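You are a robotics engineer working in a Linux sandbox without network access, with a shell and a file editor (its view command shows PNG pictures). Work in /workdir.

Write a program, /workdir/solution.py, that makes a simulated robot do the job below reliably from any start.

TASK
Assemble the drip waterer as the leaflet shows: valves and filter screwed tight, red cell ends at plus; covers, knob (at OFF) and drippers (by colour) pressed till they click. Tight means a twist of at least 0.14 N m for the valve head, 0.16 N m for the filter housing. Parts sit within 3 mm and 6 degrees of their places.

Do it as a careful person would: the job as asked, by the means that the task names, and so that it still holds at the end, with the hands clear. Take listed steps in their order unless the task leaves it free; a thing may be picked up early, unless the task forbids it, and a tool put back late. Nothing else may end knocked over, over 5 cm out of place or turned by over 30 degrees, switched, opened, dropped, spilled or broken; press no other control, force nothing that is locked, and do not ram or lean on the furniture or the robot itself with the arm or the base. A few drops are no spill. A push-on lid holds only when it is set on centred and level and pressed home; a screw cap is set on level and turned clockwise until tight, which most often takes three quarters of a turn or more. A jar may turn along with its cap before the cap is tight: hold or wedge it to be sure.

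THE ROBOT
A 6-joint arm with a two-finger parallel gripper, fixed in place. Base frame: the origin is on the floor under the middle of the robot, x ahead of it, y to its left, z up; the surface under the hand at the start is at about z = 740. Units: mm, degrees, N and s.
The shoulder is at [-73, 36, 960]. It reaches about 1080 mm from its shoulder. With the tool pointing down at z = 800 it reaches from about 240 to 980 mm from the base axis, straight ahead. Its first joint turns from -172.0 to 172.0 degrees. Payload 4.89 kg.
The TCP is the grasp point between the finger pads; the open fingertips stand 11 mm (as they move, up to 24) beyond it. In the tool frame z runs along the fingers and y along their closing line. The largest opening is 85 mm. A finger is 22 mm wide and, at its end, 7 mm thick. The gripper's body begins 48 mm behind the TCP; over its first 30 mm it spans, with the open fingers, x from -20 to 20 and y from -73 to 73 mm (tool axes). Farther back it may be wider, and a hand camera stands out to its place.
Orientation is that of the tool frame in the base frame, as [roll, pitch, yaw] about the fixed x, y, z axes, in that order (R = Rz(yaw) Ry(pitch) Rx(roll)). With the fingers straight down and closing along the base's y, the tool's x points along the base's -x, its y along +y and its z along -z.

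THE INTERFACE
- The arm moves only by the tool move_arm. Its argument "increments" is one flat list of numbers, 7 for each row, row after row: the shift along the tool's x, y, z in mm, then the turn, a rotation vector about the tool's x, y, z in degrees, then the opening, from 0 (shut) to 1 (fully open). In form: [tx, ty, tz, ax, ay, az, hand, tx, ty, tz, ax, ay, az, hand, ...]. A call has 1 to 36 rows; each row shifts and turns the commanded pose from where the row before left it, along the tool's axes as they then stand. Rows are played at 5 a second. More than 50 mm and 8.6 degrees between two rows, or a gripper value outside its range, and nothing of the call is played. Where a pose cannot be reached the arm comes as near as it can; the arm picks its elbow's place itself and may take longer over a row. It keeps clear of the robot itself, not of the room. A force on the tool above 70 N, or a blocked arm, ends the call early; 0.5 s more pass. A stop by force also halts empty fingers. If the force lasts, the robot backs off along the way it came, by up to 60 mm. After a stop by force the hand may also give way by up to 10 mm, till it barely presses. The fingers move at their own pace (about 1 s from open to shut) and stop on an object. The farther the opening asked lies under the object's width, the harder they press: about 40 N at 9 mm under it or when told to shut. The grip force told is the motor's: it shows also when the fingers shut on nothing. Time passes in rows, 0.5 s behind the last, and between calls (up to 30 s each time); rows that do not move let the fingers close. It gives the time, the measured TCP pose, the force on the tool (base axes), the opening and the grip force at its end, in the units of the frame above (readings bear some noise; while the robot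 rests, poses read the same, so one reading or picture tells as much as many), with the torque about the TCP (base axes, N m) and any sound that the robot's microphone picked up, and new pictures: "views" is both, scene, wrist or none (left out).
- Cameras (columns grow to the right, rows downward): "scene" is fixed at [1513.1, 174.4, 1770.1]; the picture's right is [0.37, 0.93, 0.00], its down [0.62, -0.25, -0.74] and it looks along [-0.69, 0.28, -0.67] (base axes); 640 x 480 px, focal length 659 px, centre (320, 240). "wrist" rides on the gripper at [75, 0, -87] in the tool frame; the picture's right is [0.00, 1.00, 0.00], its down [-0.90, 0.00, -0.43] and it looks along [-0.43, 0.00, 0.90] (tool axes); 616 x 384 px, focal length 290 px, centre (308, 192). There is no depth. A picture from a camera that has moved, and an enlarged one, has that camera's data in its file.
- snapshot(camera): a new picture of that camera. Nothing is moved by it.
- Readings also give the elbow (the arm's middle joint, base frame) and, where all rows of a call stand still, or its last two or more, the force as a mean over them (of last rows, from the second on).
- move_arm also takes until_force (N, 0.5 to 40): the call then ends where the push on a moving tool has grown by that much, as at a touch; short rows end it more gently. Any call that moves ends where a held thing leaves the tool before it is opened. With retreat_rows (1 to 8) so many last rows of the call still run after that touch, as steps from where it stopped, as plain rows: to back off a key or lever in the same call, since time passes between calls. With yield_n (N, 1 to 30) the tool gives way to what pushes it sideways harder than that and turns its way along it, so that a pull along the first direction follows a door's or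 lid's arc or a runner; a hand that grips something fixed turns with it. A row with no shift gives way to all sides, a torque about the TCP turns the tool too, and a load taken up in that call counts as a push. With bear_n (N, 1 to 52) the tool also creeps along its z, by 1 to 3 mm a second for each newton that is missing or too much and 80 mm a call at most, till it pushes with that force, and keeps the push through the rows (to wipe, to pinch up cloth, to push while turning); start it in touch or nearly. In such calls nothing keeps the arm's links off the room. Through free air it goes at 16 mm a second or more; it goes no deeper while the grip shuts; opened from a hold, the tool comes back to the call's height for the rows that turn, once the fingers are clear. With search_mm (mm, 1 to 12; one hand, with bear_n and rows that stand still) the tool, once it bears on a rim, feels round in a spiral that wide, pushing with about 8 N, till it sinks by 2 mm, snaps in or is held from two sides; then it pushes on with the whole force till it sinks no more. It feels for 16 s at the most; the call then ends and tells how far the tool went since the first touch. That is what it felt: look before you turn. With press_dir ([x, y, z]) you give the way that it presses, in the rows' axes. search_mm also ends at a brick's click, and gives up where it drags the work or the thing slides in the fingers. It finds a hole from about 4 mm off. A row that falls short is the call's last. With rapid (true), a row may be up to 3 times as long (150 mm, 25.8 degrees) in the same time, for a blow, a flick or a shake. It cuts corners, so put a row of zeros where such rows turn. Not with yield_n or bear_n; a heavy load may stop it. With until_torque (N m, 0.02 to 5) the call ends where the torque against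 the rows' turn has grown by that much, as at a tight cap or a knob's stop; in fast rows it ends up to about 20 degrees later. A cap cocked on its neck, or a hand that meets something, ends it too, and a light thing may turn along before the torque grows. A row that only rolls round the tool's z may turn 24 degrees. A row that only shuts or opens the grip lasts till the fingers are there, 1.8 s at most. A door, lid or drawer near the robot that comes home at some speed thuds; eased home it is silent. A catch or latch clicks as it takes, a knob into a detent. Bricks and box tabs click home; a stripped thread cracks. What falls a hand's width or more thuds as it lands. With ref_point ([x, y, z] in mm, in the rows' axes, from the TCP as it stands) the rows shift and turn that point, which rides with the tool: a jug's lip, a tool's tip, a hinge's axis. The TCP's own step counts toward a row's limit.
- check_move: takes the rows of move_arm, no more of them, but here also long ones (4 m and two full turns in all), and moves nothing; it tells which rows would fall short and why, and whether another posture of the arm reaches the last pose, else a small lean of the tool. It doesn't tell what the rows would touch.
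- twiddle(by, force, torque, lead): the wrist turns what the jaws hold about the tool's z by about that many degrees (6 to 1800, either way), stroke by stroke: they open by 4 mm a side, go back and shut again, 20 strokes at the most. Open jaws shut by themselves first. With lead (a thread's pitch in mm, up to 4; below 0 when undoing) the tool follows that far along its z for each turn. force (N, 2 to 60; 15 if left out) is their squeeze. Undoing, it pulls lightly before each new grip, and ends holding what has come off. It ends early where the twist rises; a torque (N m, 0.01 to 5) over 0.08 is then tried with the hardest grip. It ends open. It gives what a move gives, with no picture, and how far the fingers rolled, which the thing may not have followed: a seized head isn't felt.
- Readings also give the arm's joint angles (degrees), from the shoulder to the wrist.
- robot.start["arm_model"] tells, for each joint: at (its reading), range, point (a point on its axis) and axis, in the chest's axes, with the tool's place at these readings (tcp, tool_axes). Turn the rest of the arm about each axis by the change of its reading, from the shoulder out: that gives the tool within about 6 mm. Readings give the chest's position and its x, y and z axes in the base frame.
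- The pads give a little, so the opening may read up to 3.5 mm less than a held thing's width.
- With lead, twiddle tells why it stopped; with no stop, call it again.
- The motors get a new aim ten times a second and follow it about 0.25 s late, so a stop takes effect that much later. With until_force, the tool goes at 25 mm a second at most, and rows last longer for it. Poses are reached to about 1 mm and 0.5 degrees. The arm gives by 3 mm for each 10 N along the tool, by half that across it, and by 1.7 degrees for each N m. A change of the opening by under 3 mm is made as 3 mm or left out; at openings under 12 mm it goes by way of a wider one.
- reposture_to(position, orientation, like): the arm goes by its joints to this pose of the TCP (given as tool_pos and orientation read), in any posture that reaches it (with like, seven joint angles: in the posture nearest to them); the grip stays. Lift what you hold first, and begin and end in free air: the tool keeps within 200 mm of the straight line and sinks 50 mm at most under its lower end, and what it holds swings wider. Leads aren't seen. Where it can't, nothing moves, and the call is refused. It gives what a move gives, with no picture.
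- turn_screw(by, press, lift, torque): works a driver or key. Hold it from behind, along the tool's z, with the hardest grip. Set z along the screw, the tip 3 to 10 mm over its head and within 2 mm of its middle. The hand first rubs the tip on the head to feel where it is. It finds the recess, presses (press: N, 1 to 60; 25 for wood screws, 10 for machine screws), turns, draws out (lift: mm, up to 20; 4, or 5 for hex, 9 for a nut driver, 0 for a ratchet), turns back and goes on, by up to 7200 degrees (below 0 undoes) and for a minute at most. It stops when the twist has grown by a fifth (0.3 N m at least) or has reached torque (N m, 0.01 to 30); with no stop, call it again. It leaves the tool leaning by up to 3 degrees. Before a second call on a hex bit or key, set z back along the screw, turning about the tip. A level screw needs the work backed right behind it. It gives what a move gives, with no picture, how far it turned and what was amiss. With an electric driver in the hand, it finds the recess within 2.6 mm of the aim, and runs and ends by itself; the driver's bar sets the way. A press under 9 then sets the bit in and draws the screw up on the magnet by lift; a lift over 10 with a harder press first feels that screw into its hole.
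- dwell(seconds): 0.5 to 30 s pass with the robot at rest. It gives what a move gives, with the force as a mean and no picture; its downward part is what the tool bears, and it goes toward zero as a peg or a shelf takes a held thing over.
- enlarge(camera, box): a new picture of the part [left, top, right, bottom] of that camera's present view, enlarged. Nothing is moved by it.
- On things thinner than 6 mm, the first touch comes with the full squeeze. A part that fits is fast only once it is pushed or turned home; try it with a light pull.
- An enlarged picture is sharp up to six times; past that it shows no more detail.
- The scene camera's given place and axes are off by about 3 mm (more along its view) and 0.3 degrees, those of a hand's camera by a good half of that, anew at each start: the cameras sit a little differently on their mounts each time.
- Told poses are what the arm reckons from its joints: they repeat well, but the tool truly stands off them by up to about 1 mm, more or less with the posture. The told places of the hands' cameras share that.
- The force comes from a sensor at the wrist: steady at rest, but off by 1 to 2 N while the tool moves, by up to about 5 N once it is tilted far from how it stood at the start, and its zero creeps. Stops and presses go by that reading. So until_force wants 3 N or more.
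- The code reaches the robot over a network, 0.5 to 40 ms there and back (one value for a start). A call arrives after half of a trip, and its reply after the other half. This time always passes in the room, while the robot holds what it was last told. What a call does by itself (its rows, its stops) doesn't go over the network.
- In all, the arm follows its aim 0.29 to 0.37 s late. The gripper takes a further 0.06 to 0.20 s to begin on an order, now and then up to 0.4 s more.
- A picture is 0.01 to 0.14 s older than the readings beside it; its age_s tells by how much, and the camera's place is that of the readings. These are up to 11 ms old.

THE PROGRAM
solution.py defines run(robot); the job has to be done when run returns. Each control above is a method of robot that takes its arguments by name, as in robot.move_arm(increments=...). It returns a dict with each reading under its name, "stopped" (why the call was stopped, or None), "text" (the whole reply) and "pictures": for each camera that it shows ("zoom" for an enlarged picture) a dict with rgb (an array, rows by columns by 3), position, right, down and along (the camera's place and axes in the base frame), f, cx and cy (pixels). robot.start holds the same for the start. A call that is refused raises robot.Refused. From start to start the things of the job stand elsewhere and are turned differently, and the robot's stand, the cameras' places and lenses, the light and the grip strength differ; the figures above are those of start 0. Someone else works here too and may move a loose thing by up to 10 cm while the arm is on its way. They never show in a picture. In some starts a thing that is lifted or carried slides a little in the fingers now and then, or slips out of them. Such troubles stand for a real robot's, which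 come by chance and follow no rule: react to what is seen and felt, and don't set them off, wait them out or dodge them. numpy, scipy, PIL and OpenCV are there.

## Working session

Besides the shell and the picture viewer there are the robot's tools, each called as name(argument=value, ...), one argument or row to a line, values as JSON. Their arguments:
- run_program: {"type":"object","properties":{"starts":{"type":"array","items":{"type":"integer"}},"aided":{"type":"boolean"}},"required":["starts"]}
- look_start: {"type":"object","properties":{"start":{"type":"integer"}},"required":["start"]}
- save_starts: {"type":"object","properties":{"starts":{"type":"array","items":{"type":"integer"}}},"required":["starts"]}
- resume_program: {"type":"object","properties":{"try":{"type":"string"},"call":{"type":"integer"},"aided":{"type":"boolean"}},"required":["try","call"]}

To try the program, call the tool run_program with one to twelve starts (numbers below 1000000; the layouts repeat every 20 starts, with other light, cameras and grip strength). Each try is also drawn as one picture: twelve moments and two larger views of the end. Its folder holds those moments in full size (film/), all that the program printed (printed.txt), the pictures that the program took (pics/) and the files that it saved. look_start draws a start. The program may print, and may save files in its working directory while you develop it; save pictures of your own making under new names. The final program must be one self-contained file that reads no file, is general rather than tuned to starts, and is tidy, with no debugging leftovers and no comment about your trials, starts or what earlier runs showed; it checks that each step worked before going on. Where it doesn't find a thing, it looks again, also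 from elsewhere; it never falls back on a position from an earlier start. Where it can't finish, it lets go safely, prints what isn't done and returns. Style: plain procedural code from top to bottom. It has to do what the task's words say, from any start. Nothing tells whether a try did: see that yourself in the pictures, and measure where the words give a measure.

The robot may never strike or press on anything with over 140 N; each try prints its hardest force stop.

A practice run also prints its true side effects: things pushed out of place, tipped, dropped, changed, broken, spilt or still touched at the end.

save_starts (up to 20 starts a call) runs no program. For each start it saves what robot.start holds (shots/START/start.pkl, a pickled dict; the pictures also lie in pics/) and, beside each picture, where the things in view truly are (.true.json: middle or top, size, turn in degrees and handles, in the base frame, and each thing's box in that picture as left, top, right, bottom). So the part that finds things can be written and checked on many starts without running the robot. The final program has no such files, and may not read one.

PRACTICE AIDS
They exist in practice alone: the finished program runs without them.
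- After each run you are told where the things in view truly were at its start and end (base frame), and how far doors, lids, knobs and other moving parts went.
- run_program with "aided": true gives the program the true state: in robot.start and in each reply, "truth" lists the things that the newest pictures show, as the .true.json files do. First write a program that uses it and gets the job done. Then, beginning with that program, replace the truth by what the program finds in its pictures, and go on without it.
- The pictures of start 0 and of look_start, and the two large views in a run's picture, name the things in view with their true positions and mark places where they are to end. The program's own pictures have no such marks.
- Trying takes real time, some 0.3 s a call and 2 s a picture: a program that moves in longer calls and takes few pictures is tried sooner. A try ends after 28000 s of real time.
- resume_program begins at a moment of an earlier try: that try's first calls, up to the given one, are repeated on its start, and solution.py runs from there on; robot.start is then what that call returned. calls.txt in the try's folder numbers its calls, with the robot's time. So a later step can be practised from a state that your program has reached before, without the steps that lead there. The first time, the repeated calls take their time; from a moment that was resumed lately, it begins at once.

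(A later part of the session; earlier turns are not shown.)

```bash
cd /workdir && ls && wc -l src/*.py && cat src/a_model.py
```

```text
dev
pics
runs
shots
solution.py
src
start0
  170 src/a_model.py
  232 src/b_vision.py
  169 src/c_motion.py
  108 src/d_base.py
  335 src/e_parts.py
  228 src/f_job.py
 1242 total
"""Assembles the drip waterer in the order of its leaflet.

Everything is found by fitting simple shapes to the pictures. Poses are 4 x 4
matrices in the robot's frame. The waterer's own frame lies on its plate: u runs
from the filter toward the cells, v from the drippers toward the pump, z up.
Units: mm, degrees, N.
"""
from itertools import product
from types import SimpleNamespace as Record

import cv2
import numpy as np
from scipy.spatial.transform import Rotation

TABLE_HEIGHT = 740      # roughly, in the robot's frame
LEAFLET_ROOM = 320      # a TCP this high over the table clears the leaflet
TABLE, TRAY = -30.2, -26.2  # the table and the trays' floors, from the waterer's plate
REACH = 880             # farther from the first joint, an upright hand pulls the elbow down onto the leaflet
HEADROOM = 60           # whatever travels this high over the plate clears all parts
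SPARE = (95, -5, 0)     # a bare place on the plate, where a part can be set down and taken anew
LEANS = (-50, 25)       # how far the hand may lean away from its camera, and toward it

# ---------------------------------------------------------------- geometry


def pose(place=(0, 0, 0), yaw=0.0, pitch=0.0, roll=0.0):
    result = np.eye(4)
    result[:3, :3] = Rotation.from_euler("xyz", [roll, pitch, yaw], degrees=True).as_matrix()
    result[:3, 3] = place
    return result


def shifted(frame, shift):
    return pose(shift) @ frame


def carry(frame, points):
    return np.asarray(points, float) @ frame[:3, :3].T + frame[:3, 3]


def inverse(frame):
    return np.linalg.inv(frame)


def unit(vector):
    return vector / (np.linalg.norm(vector) + 1e-9)


def wrap(angle):
    return (angle + 180) % 360 - 180


def heading(vector):
    return np.degrees(np.arctan2(vector[1], vector[0]))


def circle(x, y, z, radius, count):
    angles = (np.arange(count) + 0.5) * 2 * np.pi / count
    return np.c_[x + radius * np.cos(angles), y + radius * np.sin(angles), np.full(count, z)]


def ramp(value, start, end):
    return np.clip((value - start) / (end - start), 0, 1)


# ------------------------------------------------------------------ shapes


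def shape(drums=(), blocks=(), rings=(), lines=(), patches=()):
    """A model of a thing.

    drums (x, y, z0, z1, radius) and blocks (low corner, high corner) are its solids,
    rings (x, y, z, radius) and lines (polygons) its edges, patches (colour, points) its paint.
    """
    points, tangents = [np.zeros((0, 3))], [np.zeros((0, 3))]
    for x, y, z, radius in rings:
        ring = circle(0, 0, 0, 1, int(np.clip(4 * radius, 12, 64)))
        points.append(ring * radius + (x, y, z))
        tangents.append(np.cross((0, 0, 1), ring))
    for line in lines:
        for start, end in zip(np.array(line[:-1], float), np.array(line[1:], float)):
            length = np.linalg.norm(end - start)
            count = int(np.clip(length / 1.5, 1, 36))
            points.append(np.linspace(start, end, count + 2)[1:-1])
            tangents.append(np.tile((end - start) / length, (count, 1)))
    return Record(drums=list(drums), blocks=[np.array(b, float) for b in blocks],
                  points=np.vstack(points), tangents=np.vstack(tangents),
                  patches=[(colour, np.array(spots, float)) for colour, spots in patches])


def turned(steps, rings, lines=(), patches=()):
    """A round part made of steps (z0, z1, radius, colour), with edges (z, radius)."""
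    paint = []
    for z0, z1, radius, colour in steps:
        if colour:
            sides = [circle(0, 0, z0 + (z1 - z0) * k, radius, 10) for k in (0.3, 0.7)]
            ends = [circle(0, 0, z, 0.7 * radius, 10) for z in (z0, z1)]
            paint.append((colour, np.vstack(sides + ends)))
    return shape(drums=[(0, 0, z0, z1, radius) for z0, z1, radius, _ in steps],
                 rings=[(0, 0, z, radius) for z, radius in rings],
                 lines=lines, patches=paint + list(patches))


def rectangle(x, y, z, half_x, half_y):
    return [(x + a * half_x, y + b * half_y, z) for a, b in ((-1, -1), (1, -1), (1, 1), (-1, 1), (-1, -1))]


COLOURS = ("red", "yellow", "green", "blue")
OUTLETS = (-117, -65, -13, 39)
PINS = ((-24, 72), (-38.7, 46.5), (-9.3, 46.5))

BASE = shape(
    drums=[(u, -14, 0, 11.7, 6) for u in OUTLETS] + [(-112, 55, 0, 9, 16), (-24, 55, 0, 5.7, 27.45)],
    blocks=[((57.5, 31, 0), (114.5, 79, 14))],
    rings=[(u, -66, 0, 15.4) for u in OUTLETS] + [(-112, 55, 0, 16), (-112, 55, 9, 11.5), (-24, 55, 5.7, 24.55)],
    lines=[[(u + side, -49, 0), (u + side, -25, 0)] for u in OUTLETS for side in (-1.2, 1.2)]
    + [rectangle(u, v, 0, 6.5, 1.6) for u, v in ((46, 69), (126, 41))]
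    + [[(u + a * du, v + b * dv, 0) for du, dv in ((6.5, 0), (6.5, 1.6), (1.6, 1.6), (1.6, 6.5), (0, 6.5))]
       for u, v in ((46, 41), (126, 69)) for a in (-1, 1) for b in (-1, 1)],
    patches=[(colour, circle(u, -66, 0, 12.5, 10)) for u, colour in zip(OUTLETS, COLOURS)])

RELIEF = shape(
    drums=BASE.drums + [(u, -66, 0, 10, 5.5) for u in OUTLETS] + [(u, v, 0, 17, 3) for u, v in PINS]
    + [(104, -44, 0, 10, 4)],
    blocks=BASE.blocks + [((-147, -88, TABLE), (143, 92, 0))])

SCREEN = turned([(0, 9.5, 10.5, "orange"), (9.5, 29.6, 10.9, None), (29.6, 39.5, 10.5, "orange")],
                [(0, 10.5), (9.5, 10.9), (29.6, 10.9), (38.8, 10.55), (39.8, 9.5)])
HOUSING = turned([(0, 14, 20.1, None), (14, 45.4, 18.9, "clear")], [(0, 20.1), (13.9, 20.1), (45.4, 18.8)])
VALVE = turned([(0, 17, 9.5, "brass"), (17, 28.6, 12.6, "black")], [(0, 9.5), (17, 12.7), (28.6, 12.5)])
ROLLER = turned([(0, 14, 7, None)], [(0, 7), (0, 2.9), (14, 7), (14, 2.9)],
                patches=[("white", np.vstack([circle(0, 0, z, 5, 10) for z in (0, 14)]))])
PUMP_COVER = turned([(0, 22, 30.5, "clear"), (25, 37.3, 9.9, "blue")],
                    [(0, 30.7), (22, 30.4), (25.1, 9.9), (37, 9.9)])
CELL = turned([(-25, 7.9, 7, "navy"), (7.9, 24, 7, "red")], [(-25, 7), (7.9, 7), (24, 7)])
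CELL_COVER = shape(
    blocks=[((-31.25, -27.25, 0), (31.25, 27.25, 23))],
    lines=[rectangle(0, 0, z, 31.25, 27.25) for z in (0, 23)]
    + [[(x, y, 0), (x, y, 23)] for x in (-31.25, 31.25) for y in (-27.25, 27.25)],
    patches=[("green", np.vstack([circle(0, 0, z, radius, 12) for radius in (12, 24) for z in (0, 23)]))])
DRIPPERS = {colour: turned([(0, 14, 10, colour), (14, 22, 2.5, None)], [(0, 10), (13.8, 9.9), (21.8, 2.5)])
            for colour in COLOURS}
KNOB = turned([(0, 10.7, 14.3, None), (10.7, 14.4, 14.9, "black")], [(0, 14.3), (10.7, 14.9), (14.2, 14.8)],
              lines=[[(14, 0, 14.5), (-4, 4, 14.5), (-4, -4, 14.5), (14, 0, 14.5)]],
              patches=[("white", [(x, 0, 14.5) for x in (-2, 0, 2, 4, 6, 8)])])


def fingertip(opening):
    """How far the fingertips stand beyond the TCP."""
    return np.interp(opening, [0, 14, 20, 30, 45, 60, 85], [24.4, 24.9, 24.6, 23.8, 22, 19.5, 11.5])


def gripper(opening):
    """The fingers and their links as blocks in the tool's frame."""
    tip, gap = fingertip(opening), opening / 2
    blocks = [((-22, -75, -80), (22, 75, -40))]
    for near, far, back, front in ((-0.3, 8.5, -40, 0.8), (0, 18, -60, -5), (0, 32, -60, -28), (0, 60, -70, -42)):
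        blocks.append(((-12, gap + near, tip + back), (12, gap + far, tip + front)))
        blocks.append(((-12, -gap - far, tip + back), (12, -gap - near, tip + front)))
    return shape(blocks=blocks)


def underside(opening):
    """Points of the fingers, their links and the camera that could meet something, in the tool's frame."""
    tip, gap = fingertip(opening), opening / 2
    profile = ((0, 0), (4, 0), (7.5, 0), (14, -12), (20, -28), (28, -33), (36, -38), (45, -44), (55, -50))
    fingers = [(x, side * (gap + out), tip + back) for x in range(-12, 13, 4) for side in (-1, 1)
               for out, back in profile]
    return np.array(fingers + [(x, y, -66) for x in (60, 80, 100) for y in (-40, -20, 0, 20, 40)])
```

```bash
cd /workdir && cat src/b_vision.py src/c_motion.py
```

```text
# ------------------------------------------------------------------ vision


def make_view(picture, tool=None, opening=None):
    """A picture with its camera, its colour slopes and the fingers that stand in it."""
    frame = pose(picture["position"])
    frame[:3, :3] = np.column_stack([picture[axis] for axis in ("right", "down", "along")])
    rgb = np.asarray(picture["rgb"], np.float32)[..., :3]
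    enlarged = picture["f"] > rgb.shape[1]
    smooth = cv2.GaussianBlur(rgb, (0, 0), 1.3 if enlarged else 0.7)
    return Record(told=frame, frame=frame, focal=picture["f"], centre=np.array([picture["cx"], picture["cy"]]),
                  rgb=smooth, slopes=[cv2.Sobel(smooth, -1, k, 1 - k, scale=0.125) for k in (1, 0)],
                  size=np.array(rgb.shape[1::-1]), tool=tool, enlarged=enlarged, maps=None, gains=np.ones(3, np.float32),
                  blockers=[] if tool is None else [(gripper(opening), tool)])


def project(view, points):
    local = (np.asarray(points, float) - view.frame[:3, 3]) @ view.frame[:3, :3]
    return view.centre + view.focal * local[..., :2] / np.maximum(local[..., 2:], 1)


def on_level(view, pixels, height):
    rays = np.c_[(np.atleast_2d(pixels) - view.centre) / view.focal, np.ones(len(np.atleast_2d(pixels)))]
    rays = rays @ view.frame[:3, :3].T
    return view.frame[:3, 3] + rays * (height - view.frame[2, 3]) / rays[:, 2:]


def pixels_per_mm(view, points):
    return view.focal / np.maximum((points - view.frame[:3, 3]) @ view.frame[:3, 2], 1)


def sample(image, pixels, method=cv2.INTER_LINEAR):
    return cv2.remap(image, (pixels - 0.5).astype(np.float32), None, method)


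def hidden(view, points, bodies):
    """Which points lie behind one of the bodies (model, pose), seen from the camera."""
    result = np.zeros(len(points), bool)
    for model, frame in bodies:
        back = inverse(frame)
        start = carry(back, points)
        ray = carry(back, view.frame[:3, 3]) - start + 1e-9
        for low, high in model.blocks:
            a, b = (low + 0.2 - start) / ray, (high - 0.2 - start) / ray
            result |= np.maximum(np.minimum(a, b).max(1), 0) < np.maximum(a, b).min(1)
        for x, y, z0, z1, radius in model.drums:
            offset = start[:, :2] - (x, y)
            square = (ray[:, :2] ** 2).sum(1)
            middle = -(offset * ray[:, :2]).sum(1) / square
            half = np.sqrt(np.maximum(middle ** 2 - ((offset ** 2).sum(1) - (radius - 0.35) ** 2) / square, 0))
            a, b = (z0 + 0.05 - start[:, 2]) / ray[:, 2], (z1 - 0.35 - start[:, 2]) / ray[:, 2]
            enter = np.maximum(np.maximum(middle - half, np.minimum(a, b)), 0)
            result |= enter < np.minimum(middle + half, np.maximum(a, b))
    return result


def in_sight(view, points, bodies):
    pixels = project(view, points)
    return ((pixels > 4) & (pixels < view.size - 4)).all(-1) & ~hidden(view, points, bodies + view.blockers)


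def outline(view, model, frame):
    """A model's edges and the contours of its drums: points in its own frame, normals in the picture."""
    eye = carry(inverse(frame), view.frame[:3, 3])
    points, tangents = [model.points], [model.tangents]
    for x, y, z0, z1, radius in model.drums:
        distance = np.hypot(eye[0] - x, eye[1] - y)
        if distance < radius + 0.15 * abs(eye[2]):
            continue
        count = int(max((z1 - z0) / 2.5, 2))
        for side in (-1, 1):
            angle = np.arctan2(eye[1] - y, eye[0] - x) + side * np.arccos(radius / distance)
            foot = np.array([x + radius * np.cos(angle), y + radius * np.sin(angle), 0])
            points.append(foot + np.outer(np.linspace(z0, z1, count + 2)[1:-1], (0, 0, 1)))
            tangents.append(np.tile((0, 0, 1), (count, 1)))
    points, tangents = np.vstack(points), np.vstack(tangents)
    along = project(view, carry(frame, points + 0.1 * tangents)) - project(view, carry(frame, points))
    along /= np.linalg.norm(along, axis=1, keepdims=True) + 1e-9
    return points, np.c_[-along[:, 1], along[:, 0]]


def find_edges(view, model, frame, reach):
    """For each visible point of the outline, the picture's edge within reach (mm) of it."""
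    points, normals = outline(view, model, frame)
    seen = in_sight(view, carry(frame, points), [(model, frame)])
    points, normals = points[seen], normals[seen]
    places = carry(frame, points)
    pixels, scale = project(view, places), pixels_per_mm(view, places)
    found = np.zeros(len(points), bool)
    if len(points):
        steps = np.linspace(-1, 1, 41)
        spans = np.maximum(reach * scale, 1.5)[:, None] * normals
        probes = pixels[:, None] + steps[:, None] * spans[:, None]
        dx, dy = (sample(slope, probes, cv2.INTER_CUBIC) for slope in view.slopes)
        nx, ny = normals[:, 0, None, None], normals[:, 1, None, None]
        across = np.linalg.norm(dx * nx + dy * ny, axis=2)
        clean = across - np.linalg.norm(dy * nx - dx * ny, axis=2)
        least = (0.8 + sample(view.rgb, probes).mean(2) / 90) * (1 if view.enlarged else 2)
        peak = (across >= np.roll(across, 1, 1)) & (across > np.roll(across, -1, 1)) & (clean > least)
        peak[:, [0, -1]] = False
        merit = np.where(peak, np.sqrt(np.minimum(across / least, 8)) * np.exp(-1.5 * steps ** 2), 0)
        found = merit.max(1) > 0
        pixels = probes[np.arange(len(points)), merit.argmax(1)]
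    return Record(points=points[found], normals=normals[found], pixels=pixels[found],
                  scale=scale[found], visible=len(points))


def fit(arrange, start, spread, reaches):
    """Adjusts numbers till the models that arrange(numbers) lists as (view, model, pose) lie on the edges.

    spread tells how far each number may be expected to stray. Returns the numbers and,
    for each entry of the list, the share of its visible outline that has an edge.
    """
    start, spread = np.array(start, float), np.array(spread, float)
    numbers = start.copy()

    def misses(values):
        return [((project(view, carry(frame, edge.points)) - edge.pixels) * edge.normals).sum(1) / edge.scale
                for (view, _, frame), edge in zip(arrange(values), edges)]

    for reach in reaches:
        edges = [find_edges(view, model, frame, reach) for view, model, frame in arrange(numbers)]
        miss = np.concatenate(misses(numbers))
        slopes = np.column_stack([(np.concatenate(misses(numbers + step)) - miss) / 0.01
                                  for step in 0.01 * np.eye(len(numbers))])
        change = np.zeros(len(numbers))
        for width in (1, 0.6, 0.4, 0.3, 0.3):
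            weight = 4 / (1 + ((miss + slopes @ change) / (width * reach)) ** 2) ** 2
            normal = slopes.T @ (slopes * weight[:, None]) + np.diag(spread ** -2)
            change = -np.linalg.solve(normal, slopes.T @ (weight * miss) + (numbers - start) / spread ** 2)
        numbers = numbers + change
    support = [(abs(miss) < np.maximum(0.5, 0.7 / edge.scale)).sum() / max(edge.visible, 30)
               for miss, edge in zip(misses(numbers), edges)]
    arrange(numbers)
    return numbers, support


def colour_maps(rgb):
    """For each named colour, how well every pixel agrees with it (0 to 1)."""
    hue, saturation, value = cv2.split(cv2.cvtColor(rgb / 255, cv2.COLOR_RGB2HSV))
    level = value / max(np.percentile(value, 70), 0.1)

    def tint(middle, width, pale, strong):
        return ramp(abs(wrap(hue - middle)), width + 8, width) * ramp(saturation, pale, strong)

    maps = dict(red=tint(1, 10, 0.25, 0.4), orange=tint(21, 6, 0.33, 0.48), yellow=tint(51, 7, 0.35, 0.5),
                green=tint(133, 20, 0.18, 0.3), blue=tint(222, 14, 0.22, 0.38), brass=tint(42, 12, 0.3, 0.45),
                black=ramp(level, 0.65, 0.5) * ramp(saturation, 0.33, 0.22),
                white=ramp(saturation, 0.25, 0.15) * ramp(level, 0.75, 1.0),
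                navy=np.maximum(tint(222, 25, 0.08, 0.2), ramp(level, 0.3, 0.2)),
                clear=ramp((rgb[..., 2] + 1) / (rgb[..., 1] + 1), 0.95, 0.99) * ramp(saturation, 0.4, 0.28))
    return {name: image.astype(np.float32) for name, image in maps.items()}


def coarse_maps(view, scale):
    """The colour maps, and a map of edge directions blurred by about a millimetre."""
    if view.maps is None:
        view.maps = colour_maps(view.rgb * view.gains)
        light = (view.rgb.mean(2, keepdims=True) + 40) / 160
        dx, dy = (slope / light for slope in view.slopes)
        xx, yy, xy = (cv2.GaussianBlur((a * b).sum(2), (0, 0), 0.7 * scale) for a, b in ((dx, dx), (dy, dy), (dx, dy)))
        view.maps["edges"] = np.dstack([xx - yy, 2 * xy]) / (xx + yy + 120 / scale ** 1.5)[..., None]
    return view.maps


def paint_match(view, model, frame, shifts=np.zeros((1, 3))):
    """How well the picture bears the model's colours, for the pose moved by each of the shifts."""
    maps = coarse_maps(view, pixels_per_mm(view, frame[:3, 3]))
    sums = {}
    for colour, spots in model.patches:
        spots = carry(frame, spots)
        spots = spots[~hidden(view, spots, [(model, frame)] + view.blockers)]
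        if len(spots) > 2:
            sums.setdefault(colour, []).append(sample(maps[colour], project(view, spots + shifts[:, None])))
    if not sums:
        return np.zeros(len(shifts))
    shares = np.array([np.hstack(values).mean(1) for values in sums.values()])
    weights = np.array([np.hstack(values).shape[1] for values in sums.values()]) + 10.0
    return weights @ shares / weights.sum()


def slide(view, model, frame, shifts):
    """The one of the shifts that suits the picture's colours and edges best: its score and the shifted pose."""
    maps = coarse_maps(view, pixels_per_mm(view, frame[:3, 3]))
    paint = paint_match(view, model, frame, shifts)
    likely = np.flatnonzero(paint > 0.3)
    if not len(likely):
        return 0, frame
    points, normals = outline(view, model, frame)
    points = carry(frame, points)
    seen = ~hidden(view, points, [(model, frame)] + view.blockers)
    if seen.sum() < 12:
        return 0, frame
    points, normals = points[seen], normals[seen]
    doubled = np.c_[normals[:, 0] ** 2 - normals[:, 1] ** 2, 2 * normals[:, 0] * normals[:, 1]]
    edges = (sample(maps["edges"], project(view, points + shifts[likely, None])) * doubled).sum(2).mean(1)
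    score = edges * paint[likely]
    return score.max(), shifted(frame, shifts[likely[score.argmax()]])


def search(view, model, frames, spots, half):
    """Slides the model in each of its poses over squares round the spots; lists (score, pose), best first."""
    steps = np.arange(-half, half + 0.1, 1.5)
    shifts = np.array([(x, y, 0) for x in steps for y in steps])
    hits = [slide(view, model, shifted(frame, spot), shifts) for spot in spots for frame in frames]
    return sorted((hit for hit in hits if hit[0] > 0), key=lambda hit: -hit[0])


def find_discs(view, height):
    """The waterer's pose from its row of four coloured discs, or None."""
    scale = pixels_per_mm(view, on_level(view, view.centre, height))[0]
    surround = cv2.medianBlur(view.rgb.astype(np.uint8), 2 * int(np.clip(45 * scale, 10, 80)) + 1)
    maps, spots = colour_maps(150 * view.rgb / (surround + np.float32(1))), []
    for colour in COLOURS:
        mask = (maps[colour] > 0.3).astype(np.uint8)
        _, _, stats, middles = cv2.connectedComponentsWithStats(mask)
        places = on_level(view, middles[1:] + 0.5, height) if len(middles) > 1 else np.zeros((0, 3))
        areas = stats[1:, cv2.CC_STAT_AREA] / pixels_per_mm(view, places) ** 2
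        spots.append(places[(areas > 100) & (areas < 1400)])
    best, result = 12.0, None
    for red in spots[0]:
        for blue in spots[3]:
            if not len(spots[1]) or not len(spots[2]):
                continue
            error = abs(np.linalg.norm(blue - red) - (OUTLETS[3] - OUTLETS[0])) / 2
            error += sum(np.linalg.norm(spots[k] - red - (blue - red) * k / 3, axis=1).min() for k in (1, 2)) / 2
            if error < best:
                best = error
                result = pose((red + blue) / 2, heading(blue - red)) @ pose((-np.mean(OUTLETS), 66, 0))
    return result


# ------------------------------------------------------------------ motion


class Setback(Exception):
    """A step did not go as planned."""


def note(bot, reply):
    roll, pitch, yaw = reply["orientation"]
    bot.tool = pose(reply["tool_pos"], yaw, pitch, roll)
    bot.width, bot.reply = reply["width"], reply
    bot.clicked |= any(sound in reply.get("heard", "") for sound in ("snap", "click"))
    return reply


def outward(bot, place):
    """The level direction from the arm's first joint to a place, and by how much that lies beyond REACH."""
    way = np.r_[place[:2] - bot.shoulder[:2], 0]
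    return way / np.linalg.norm(way), max(np.linalg.norm(way) - REACH, 0)


def hand_pose(bot, place, yaw, lean=0):
    """The tool pointing down, given in the waterer's frame and drawn back to within REACH."""
    frame = bot.base @ pose(place, yaw, lean, 180)
    way, excess = outward(bot, frame[:3, 3])
    return shifted(frame, -excess * way)


def wrist_turn(frame):
    """The tool's yaw, counted so that going from one value to another keeps the wrist off its stops."""
    middle = heading(frame[:3, 3]) + 170
    return middle + wrap(heading(frame[:3, 1]) + 90 - middle)


def between(start, end, share):
    turn = wrist_turn(end) - wrist_turn(start)
    lean = Rotation.from_matrix((pose(yaw=-turn) @ end)[:3, :3] @ start[:3, :3].T).as_rotvec()
    frame = pose(start[:3, 3] + share * (end[:3, 3] - start[:3, 3]), share * turn)
    frame[:3, :3] = frame[:3, :3] @ Rotation.from_rotvec(share * lean).as_matrix() @ start[:3, :3]
    return frame


def rows_through(frames, opening):
    rows = []
    for start, end in zip(frames, frames[1:]):
        step = inverse(start) @ end
        rows += [*step[:3, 3], *Rotation.from_matrix(step[:3, :3]).as_rotvec(degrees=True), opening / 85]
    return [float(number) for number in rows]


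def rotation_vector(start, end):
    """The turn from one pose to another, about the robot's axes."""
    return Rotation.from_matrix(end[:3, :3] @ start[:3, :3].T).as_rotvec(degrees=True)


def swung(frame, turn, pivot):
    """The pose turned by a rotation vector about a point."""
    swing = pose(pivot)
    swing[:3, :3] = Rotation.from_rotvec(turn, degrees=True).as_matrix()
    return swing @ shifted(frame, -pivot)


def move(bot, *goals, stride=35.0, rest=0, **options):
    """Goes through the goals in straight lines; returns why it stopped early, or None."""
    frames = [bot.aim]
    for goal in goals:
        start = frames[-1]
        angle = 10 * np.linalg.norm(rotation_vector(start, between(start, goal, 0.1)))
        count = int(np.ceil(max(np.linalg.norm(goal[:3, 3] - start[:3, 3]) / stride, angle / 7.5, 1)))
        frames += [between(start, goal, (k + 1) / count) for k in range(count)]
    frames += [frames[-1]] * rest
    for first in range(0, len(frames) - 1, 36):
        chunk = frames[first:first + 37]
        stopped = note(bot, bot.robot.move_arm(increments=rows_through(chunk, bot.opening), **options))["stopped"]
        if stopped and "row's line" in stopped:
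            bot.aim = at_height(chunk[0], bot.tool[2, 3])
        elif stopped:
            bot.aim = bot.tool
        if stopped:
            return stopped
    # The arm settles up to half a millimetre and a third of a degree off its aim; the rest is drift.
    bot.aim = aim = frames[-1]
    if not options and np.linalg.norm(bot.reply["contact_force"]) < 4:
        shift, turn = bot.tool[:3, 3] - aim[:3, 3], rotation_vector(aim, bot.tool)
        bot.aim = swung(shifted(aim, shift - shift.clip(-0.6, 0.6)), turn - turn.clip(-0.35, 0.35), aim[:3, 3])
    return None


def check_load(bot):
    if bot.load and bot.width < bot.load.width - 4:
        bot.last_seen, bot.load = bot.tool[:3, 3], None
        raise Setback("it left the fingers")


def go(bot, *goals, **options):
    """A move through free air, which has to arrive with the load still in the hand."""
    stopped = move(bot, *goals, **options)
    check_load(bot)
    if stopped:
        raise Setback(stopped)


def set_hand(bot, opening):
    bot.opening = min(opening, 85)
    note(bot, bot.robot.move_arm(increments=[0] * 6 + [bot.opening / 85]))


def at_height(frame, height):
    return shifted(frame, (0, 0, height - frame[2, 3]))


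def hang(bot, frame):
    """How far the hand and its load reach below the TCP at that pose."""
    points = underside(0)
    if bot.load:
        points = np.vstack([points, carry(bot.load.held, bot.load.part.model.points)])
    return frame[2, 3] - carry(frame, points)[:, 2].min()


def travel(bot, goal, **options):
    """Up, across and down, with the fingers and their load above everything on the table."""
    height = bot.base[2, 3] + HEADROOM + max(hang(bot, bot.aim), hang(bot, goal))
    goals = [goal]
    if np.linalg.norm(goal[:2, 3] - bot.aim[:2, 3]) > 3 or abs(wrist_turn(goal) - wrist_turn(bot.aim)) > 5:
        if bot.aim[2, 3] < height - 1:
            goals.insert(0, at_height(bot.aim, height))
        if goal[2, 3] < height - 1:
            goals.insert(-1, at_height(goal, height))
    go(bot, *goals, **options)


def line_up(bot, goal, point):
    """Goes to the goal and steps sideways till that point of the tool is as near its place as the arm can set it."""
    go(bot, goal, stride=10)
    for _ in range(4):
        miss = (carry(goal, point) - carry(bot.tool, point)) * (1, 1, 0)
        if abs(miss).max() < 0.55:
            break
        go(bot, shifted(bot.aim, np.where(abs(miss) < 0.45, 0, miss)))


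def lower(bot, distance, force, stride=1.5):
    """Goes straight down till the push has grown by that force; tells whether it did."""
    return bool(move(bot, shifted(bot.aim, (0, 0, -distance)), stride=stride, until_force=force))


def rise(bot, distance, **options):
    """Goes straight up, counting from where the tool is, not from where a push has left its aim."""
    go(bot, at_height(bot.aim, bot.tool[2, 3] + distance), **options)


def look(bot, point=None, radius=None):
    """A picture from the hand: the whole view, or enlarged to that radius round a point."""
    if point is None:
        picture = bot.robot.snapshot(camera="wrist")["pictures"]["wrist"]
    else:
        lens = Record(frame=bot.tool @ bot.mount @ bot.lens_error, focal=bot.lens.focal, centre=bot.lens.centre)
        zoom = np.clip(bot.lens.size[1] / (2 * radius * pixels_per_mm(lens, point)), 1.2, 5)
        half = bot.lens.size / (2 * zoom)
        middle = np.clip(project(lens, point), half, bot.lens.size - half)
        box = [int(number) for number in np.r_[middle - half, middle + half]]
        picture = bot.robot.enlarge(camera="wrist", box=box)["pictures"]["zoom"]
    view = make_view(picture)
    view.frame, view.gains = view.told @ bot.lens_error, bot.gains
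    view.tool = view.told @ inverse(bot.mount)
    view.blockers = [(gripper(bot.width), view.tool)]
    return view
```

```bash
cd /workdir && cat src/d_base.py src/f_job.py
```

```text
# ------------------------------------------------------------- the waterer


def nudged(frame, numbers):
    """The pose shifted by (x, y, z) and turned about its origin by the further numbers, yaw first."""
    return pose(frame[:3, 3] + numbers[:3], *numbers[3:]) @ shifted(frame, -frame[:3, 3])


def local(bot, points):
    return carry(inverse(bot.base), points)


def fitted_bodies(bot):
    return [(model, bot.base @ seat) for model, seat in bot.fitted]


def spot_base(bot):
    """A first guess of the waterer's pose: from the start's pictures, else from a sweep above the table."""
    height = TABLE_HEIGHT - TABLE
    for picture in bot.robot.start["pictures"].values():
        guess = find_discs(make_view(picture), height)
        if guess is not None:
            return guess
    bearing = heading(bot.tool[:3, 3])
    for reach in (600, 450):
        for side in (-25, 0, -50, 25, -75, 50):
            go(bot, pose(yaw=bearing + side) @ pose((reach, 0, bot.aim[2, 3]), 180, roll=180), rest=2)
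            guess = find_discs(look(bot), height)
            if guess is not None:
                return guess
    raise Setback("the waterer is nowhere in sight")


def match_base(bot, view, half):
    """Slides and turns the waterer's model over the view; returns its pose, or None."""
    view.blockers = view.blockers[:1]
    frames = [pose(yaw=heading(bot.base[:3, 0]) + turn) for turn in np.arange(-half / 3, half / 3 + 0.1, 1)]
    hits = search(view, BASE, frames, [bot.base[:3, 3]], half)
    if not hits:
        return None
    base = hits[0][1]
    view.blockers = view.blockers + [(model, base @ seat) for model, seat in bot.fitted]
    numbers, support = fit(lambda x: [(view, BASE, nudged(base, x))], np.zeros(4),
                           [3, 3, 0.3 if bot.calibrated else 5, 2], [4, 2.5, 1.5, 1, 0.7])
    trace("match_base", hits[0][0], numbers, support)  #DEV
    return nudged(base, numbers) if support[0] > 0.55 else None


def find_base(bot):
    """Looks at the waterer from above and takes its pose from that picture."""
    for u, v, height, yaw in ((0, -10, 160, 90), (0, 20, 250, 90), (60, -20, 220, 0), (-60, -20, 220, 180)):
        travel(bot, hand_pose(bot, (u, v, height), yaw), rest=2)
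        view = look(bot)
        base = match_base(bot, view, 15)
        if base is None:
            guess = find_discs(view, bot.base[2, 3])
            if guess is not None:
                bot.base = guess
                base = match_base(bot, view, 15)
        if base is not None:
            bot.base = base
            return view
    raise Setback("the waterer is not where it was seen")


def calibrate(bot):
    """Finds how the hand's camera sits on its mount, and with it the waterer's exact pose."""
    views = [find_base(bot)]
    bare = carry(bot.base, [[(u, v, 0) for u in range(-130, 131, 10) for v in (5, 12)]])
    grey = np.median(sample(views[0].rgb, project(views[0], bare))[0], axis=0)
    bot.gains = (grey.mean() / grey).astype(np.float32)
    for place, yaw in (((-10, 0, 110), 0), ((-30, 0, 95), 90), ((-10, 0, 110), 180), ((40, 0, 95), 90)):
        travel(bot, hand_pose(bot, place, yaw), rest=2)
        views.append(look(bot))
    set_hand(bot, 0)
    travel(bot, hand_pose(bot, (70, 5, fingertip(0) + 14), 90))
    if not lower(bot, 28, 5):
        raise Setback("the waterer's plate was not felt")
    base = at_height(bot.base, bot.tool[2, 3] - fingertip(0))
    go(bot, shifted(bot.aim, (0, 0, 30)))

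    def arrange(numbers):
        bot.base, bot.lens_error = nudged(base, numbers[:4]), pose(numbers[4:7], *numbers[7:])
        for view in views:
            view.frame = view.told @ bot.lens_error
        return [(view, BASE, bot.base) for view in views]

    numbers, support = fit(arrange, np.zeros(10), [5, 5, 0.01, 2, 3, 3, 4, 0.3, 0.3, 0.3], [7, 5, 3, 2, 1.2, 0.8, 0.7])
    trace("calibrate", numbers, np.array(support), bot.base[:3, 3], heading(bot.base[:3, 0]))  #DEV
    if min(support) < 0.6:
        raise Setback("the views of the waterer do not agree")
    bot.calibrated = True


def track_base(bot):
    """Renews the waterer's pose by a picture from where the hand is; tells whether it was still there."""
    view = look(bot)
    view.blockers += fitted_bodies(bot)
    if bot.load:
        view.blockers.append((bot.load.part.model, view.tool @ bot.load.held))
    numbers, support = fit(lambda x: [(view, BASE, nudged(bot.base, x))], np.zeros(4),
                           [1, 1, 0.05, 0.3], [3, 2, 1.2, 0.8, 0.7])
    trace("base_here", numbers, support)  #DEV
    if support[0] < 0.6:
        return False
    bot.base = nudged(bot.base, numbers * (1, 1, 0, 1))
    return True

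# --------------------------------------------------------- fitting a part


def seat_pose(bot, seat):
    """The tool's pose with the load at home in its seat."""
    part, held = bot.load.part, bot.load.held
    turns = {"round": [90], "box": [0, 180]}.get(part.symmetry, [0])
    poses = [bot.base @ seat @ pose(yaw=turn) @ inverse(held) for turn in turns]
    return min(poses, key=lambda frame: abs(wrist_turn(frame) - wrist_turn(hand_pose(bot, seat[:3, 3], 80))))


def hover(bot, seat):
    """Brings the load over its seat and lines it up by sight; returns the tool's pose for home."""
    part = bot.load.part
    for _ in range(3):
        travel(bot, shifted(seat_pose(bot, seat), (0, 0, part.clearance + 10)), stride=25, rest=2)
        if track_base(bot):
            bot.load.held = look_in_hand(bot)
            return seat_pose(bot, seat)
        find_base(bot)
    raise Setback("the waterer is not where it was seen")


def short_of(bot, home):
    return bot.tool[2, 3] - home[2, 3]


def enter(bot, seat):
    """Lowers the load into its seat; where it meets a rim, feels round for the way in."""
    part = bot.load.part
    for spiral in (2, 3, 4):
        home = hover(bot, seat)
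        home = shifted(home, bot.base[:3, :3] @ DEV.get("offset", (0, 0, 0)))  #DEV
        line_up(bot, shifted(home, (0, 0, part.clearance + 3)), bot.load.held[:3, 3])
        if part.clearance < 30 or not lower(bot, 28, 5, stride=5):
            lower(bot, short_of(bot, home) + 3, 4)
        trace("touch", short_of(bot, home), bot.base[:3, :3].T @ (carry(bot.tool, bot.load.held[:3, 3]) - carry(home, bot.load.held[:3, 3])), bot.clicked)  #DEV
        if short_of(bot, home) > part.catch:
            move(bot, rest=1, bear_n=9, search_mm=spiral)
            trace("felt", short_of(bot, home), bot.base[:3, :3].T @ (carry(bot.tool, bot.load.held[:3, 3]) - carry(home, bot.load.held[:3, 3])), bot.clicked, str(bot.reply["stopped"])[18:50])  #DEV
        check_load(bot)
        if short_of(bot, home) < part.catch:
            return home
    raise Setback("it does not go in")


def set_in(bot, seat):
    """Sets the load into its seat and pushes it in as far as the grip allows."""
    part = bot.load.part
    home = enter(bot, seat)
    bot.load = None
    bot.fitted.append((part.model, seat))
    if part.torque:
        return
    for force in (12, 22):
        if part.pressed and not bot.clicked:
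            lower(bot, 15, force, stride=1)
            trace("press", force, short_of(bot, home), bot.clicked)  #DEV
    rise(bot, 0)
    set_hand(bot, part.width + 8)
    rise(bot, part.sunk + 14, stride=15)


def screw_tight(bot, part, seat):
    """Turns a part that sits on its thread till the twist has risen to the part's torque."""
    if abs(bot.width - part.width) > 4:
        goal = hand_pose(bot, seat[:3, 3] + (0, 0, part.height - part.sunk + fingertip(part.width) + 2), 90)
        bot.opening = part.width + 11
        travel(bot, shifted(goal, (0, 0, part.sunk + 10)))
        if lower(bot, short_of(bot, goal), 5, stride=3):
            raise Setback("the fingers met something")
    for _ in range(3):
        reply = note(bot, bot.robot.twiddle(by=1500, force=20, torque=part.torque, lead=part.lead))
        bot.aim, bot.opening = bot.tool, bot.width
        trace("twiddle", reply["stopped"], reply["fingers rolled"], reply["strokes"])  #DEV
        if "rose to the torque" in reply["text"]:
            rise(bot, part.sunk + 14, stride=15)
            return
    raise Setback("it does not get tight")


def press_home(bot, part, seat):
    """Presses on the top of a part with the fingertips, harder and harder till it is home."""
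    top = carry(seat, part.foot) + (0, 0, part.press_height)
    goal = hand_pose(bot, top + (0, 0, fingertip(0)), 90)
    travel(bot, shifted(goal, (0, 0, 22)))
    set_hand(bot, 8 if part.press_height < part.height else 0)
    line_up(bot, shifted(goal, (0, 0, 18)), (0, 0, 24))
    lower(bot, 24, 5, stride=3)
    for force in (25, 40, 52):
        if not bot.clicked and (part.clicks or force < 40 or short_of(bot, goal) > 1):
            if force > 40:
                move(bot, rest=12, bear_n=force)
            else:
                lower(bot, 24, force, stride=1)
            trace("top press", force, short_of(bot, goal), bot.clicked)  #DEV
    gap = short_of(bot, goal)
    rise(bot, 25)
    if not bot.clicked and gap > 1.8:
        raise Setback("it does not go home")


def is_seated(bot, part, seat):
    """Whether a picture shows the part at home; in doubt it looks from other sides, too."""
    bot.opening = part.width + 14
    for yaw in (None, 60, 120):
        if yaw is None:
            go(bot, bot.aim, rest=4)
        else:
            travel(bot, hand_pose(bot, seat[:3, 3] * (1, 1, 0) + (0, 0, HEADROOM + 30), yaw), rest=2)
        track_base(bot)
        frame = bot.base @ seat
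        view = look(bot, carry(frame, part.middle), part.radius + 12)
        numbers, support = fit(lambda x: [(view, part.model, nudged(frame, x))], np.zeros(4), [0.2, 0.2, 4, 5],
                               [3, 2, 1.2, 0.8, 0.6])
        trace("seated", numbers, support, paint_match(view, part.model, nudged(frame, numbers)))  #DEV
        if support[0] > 0.5 and abs(numbers[2]) < 2.5 and abs(numbers[3]) < 5:
            return True
    return False


def let_go(bot):
    """Puts a load back where it came from and lifts the hand clear."""
    if bot.load:
        try:
            check_load(bot)
            put_down(bot, bot.load.source)
        except Setback:
            set_hand(bot, max(bot.width + 11, bot.opening))
    bot.load = None
    move(bot, at_height(bot.aim, max(bot.aim[2, 3], bot.base[2, 3] + HEADROOM + 25)))


def install(bot, part, seat):
    """One step of the leaflet; tells whether it is done."""
    bot.shunned, bot.last_seen, count = [], None, len(bot.fitted)
    for _ in range(8):
        try:
            if len(bot.fitted) == count:
                pick(bot, part, seat)
                bot.clicked = False
                set_in(bot, seat)
            if part.torque:
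                screw_tight(bot, part, seat)
            elif part.pressed and not bot.clicked:
                press_home(bot, part, seat)
            if is_seated(bot, part, seat):
                return True
            print(f"{part.name}: it does not look seated")
        except Setback as trouble:
            print(f"{part.name}: {trouble}")
            trace("TROUBLE", str(trouble))  #DEV
            let_go(bot)
    return False


def kind(name, model, side, length, radius, waists, depth, clearance, catch, symmetry="round", **more):
    """A kind of part.

    side: its tray, left (-1) or right; radius: of a ball that holds it; waists: where along its axis
    it is gripped and how wide it is there (the last serves when it lies upside down); depth: how far
    the fingertips pass the waist; clearance: the height of its seat's rim; catch: within this height
    of home it is past that rim.
    """
    part = Record(name=name, model=model, side=side, length=length, radius=radius, waists=waists, depth=depth,
                  clearance=clearance, catch=catch, symmetry=symmetry, width=waists[0][1], height=length,
                  stance=pose(), foot=(0, 0, 0), middle=(0, 0, length / 2), sunk=length - waists[0][0] + depth,
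                  torque=0, pressed=False, clicks=True, reversible=False)
    if symmetry == "rod":
        part.stance, part.foot, part.middle = pose(pitch=90), (part.width / 2, 0, 0), (0, 0, 0)
        part.height, part.sunk = part.width, part.width / 2 + depth
    turns = {"round": [0], "pointer": range(0, 360, 20), "box": range(0, 180, 6), "rod": range(0, 360, 10)}
    part.rests = [pose((0, 0, part.foot[0]), turn) @ part.stance for turn in turns[symmetry]]
    part.press_height = part.height
    vars(part).update(more)
    return part


def leaflet():
    """The steps in their order, each a part and its seat in the waterer's frame."""
    screen = kind("filter screen", SCREEN, -1, 40, 22, [(30, 21.5)], 8, 9, 7.5,
                  pressed=True, clicks=False, reversible=True)
    housing = kind("filter housing", HOUSING, -1, 49, 30, [(32, 37.5), (10, 40.5)], 8, 40, 8, torque=0.2, lead=2)
    valve = kind("valve head", VALVE, -1, 28.6, 17, [(24, 26)], 8, 12, 7, torque=0.18, lead=1.5)
    roller = kind("pump roller", ROLLER, 1, 14, 10, [(11, 14)], 6.5, 14.5, 2, reversible=True)
    pump_cover = kind("pump cover", PUMP_COVER, 1, 37.3, 34, [(33, 20), (11, 61)], 6.5, 17.5, 4, pressed=True)
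    cell = kind("cell", CELL, 1, 50, 26, [(0, 14)], 4.5, 10.5, 7, "rod", pressed=True, clicks=False)
    cell_cover = kind("cell cover", CELL_COVER, 1, 23, 40, [(17, 54.5), (9, 54.5)], 8, 19.5, 8, "box", pressed=True)
    knob = kind("knob", KNOB, 1, 14.5, 17, [(11, 29.5), (5, 29)], 7.5, 9.5, 7.5, "pointer", pressed=True)
    steps = [(screen, pose((-112, 55, 0))), (housing, pose((-112, 55, 0)))]
    steps += [(valve, pose((u, -14, 0))) for u in OUTLETS]
    steps += [(roller, pose((u, v, 2.7))) for u, v in PINS] + [(pump_cover, pose((-24, 55, 0)))]
    steps += [(cell, pose((86, 69, 11), 0, 90)), (cell, pose((86, 41, 11), 180, 90)), (cell_cover, pose((86, 55, 0)))]
    for u, colour in zip(OUTLETS, COLOURS):
        dripper = kind(colour + " dripper", DRIPPERS[colour], -1, 22, 14, [(11, 20), (5, 20)], 7.5, 11, 6.5,
                       pressed=True, press_height=14)
        steps.append((dripper, pose((u, -66, 1))))
    return steps + [(knob, pose((104, -44, 0), 90))]


def survey(bot):
    """Finds the waterer and measures its pose."""
    go(bot, at_height(bot.aim, max(bot.tool[2, 3], TABLE_HEIGHT + LEAFLET_ROOM)))
    bot.base = spot_base(bot)
    go(bot, at_height(hand_pose(bot, (0, 40, 0), 90), TABLE_HEIGHT + LEAFLET_ROOM))
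    calibrate(bot)


def run(robot):
    bot = Record(robot=robot, opening=85, load=None, fitted=[], calibrated=False, clicked=False, lens_error=pose(),
                 gains=np.ones(3, np.float32), lens=make_view(robot.start["pictures"]["wrist"]))
    note(bot, robot.start)
    bot.shoulder = np.add(robot.start["chest position"], robot.start["arm_model"]["point"][0])
    bot.aim, bot.mount = bot.tool, inverse(bot.tool) @ bot.lens.told
    steps = leaflet()
    steps = dev_steps(bot, steps)  #DEV
    try:
        survey(bot)
        while steps:
            dev_mark(bot, steps[0][0].name)  #DEV
            if not install(bot, *steps[0]):
                break
            steps.pop(0)
        go(bot, shifted(bot.aim, (0, 0, 60)))
    except Setback as trouble:
        print(trouble)
    print("Not done: " + ", ".join(part.name for part, _ in steps) if steps else "The waterer is assembled.")
```

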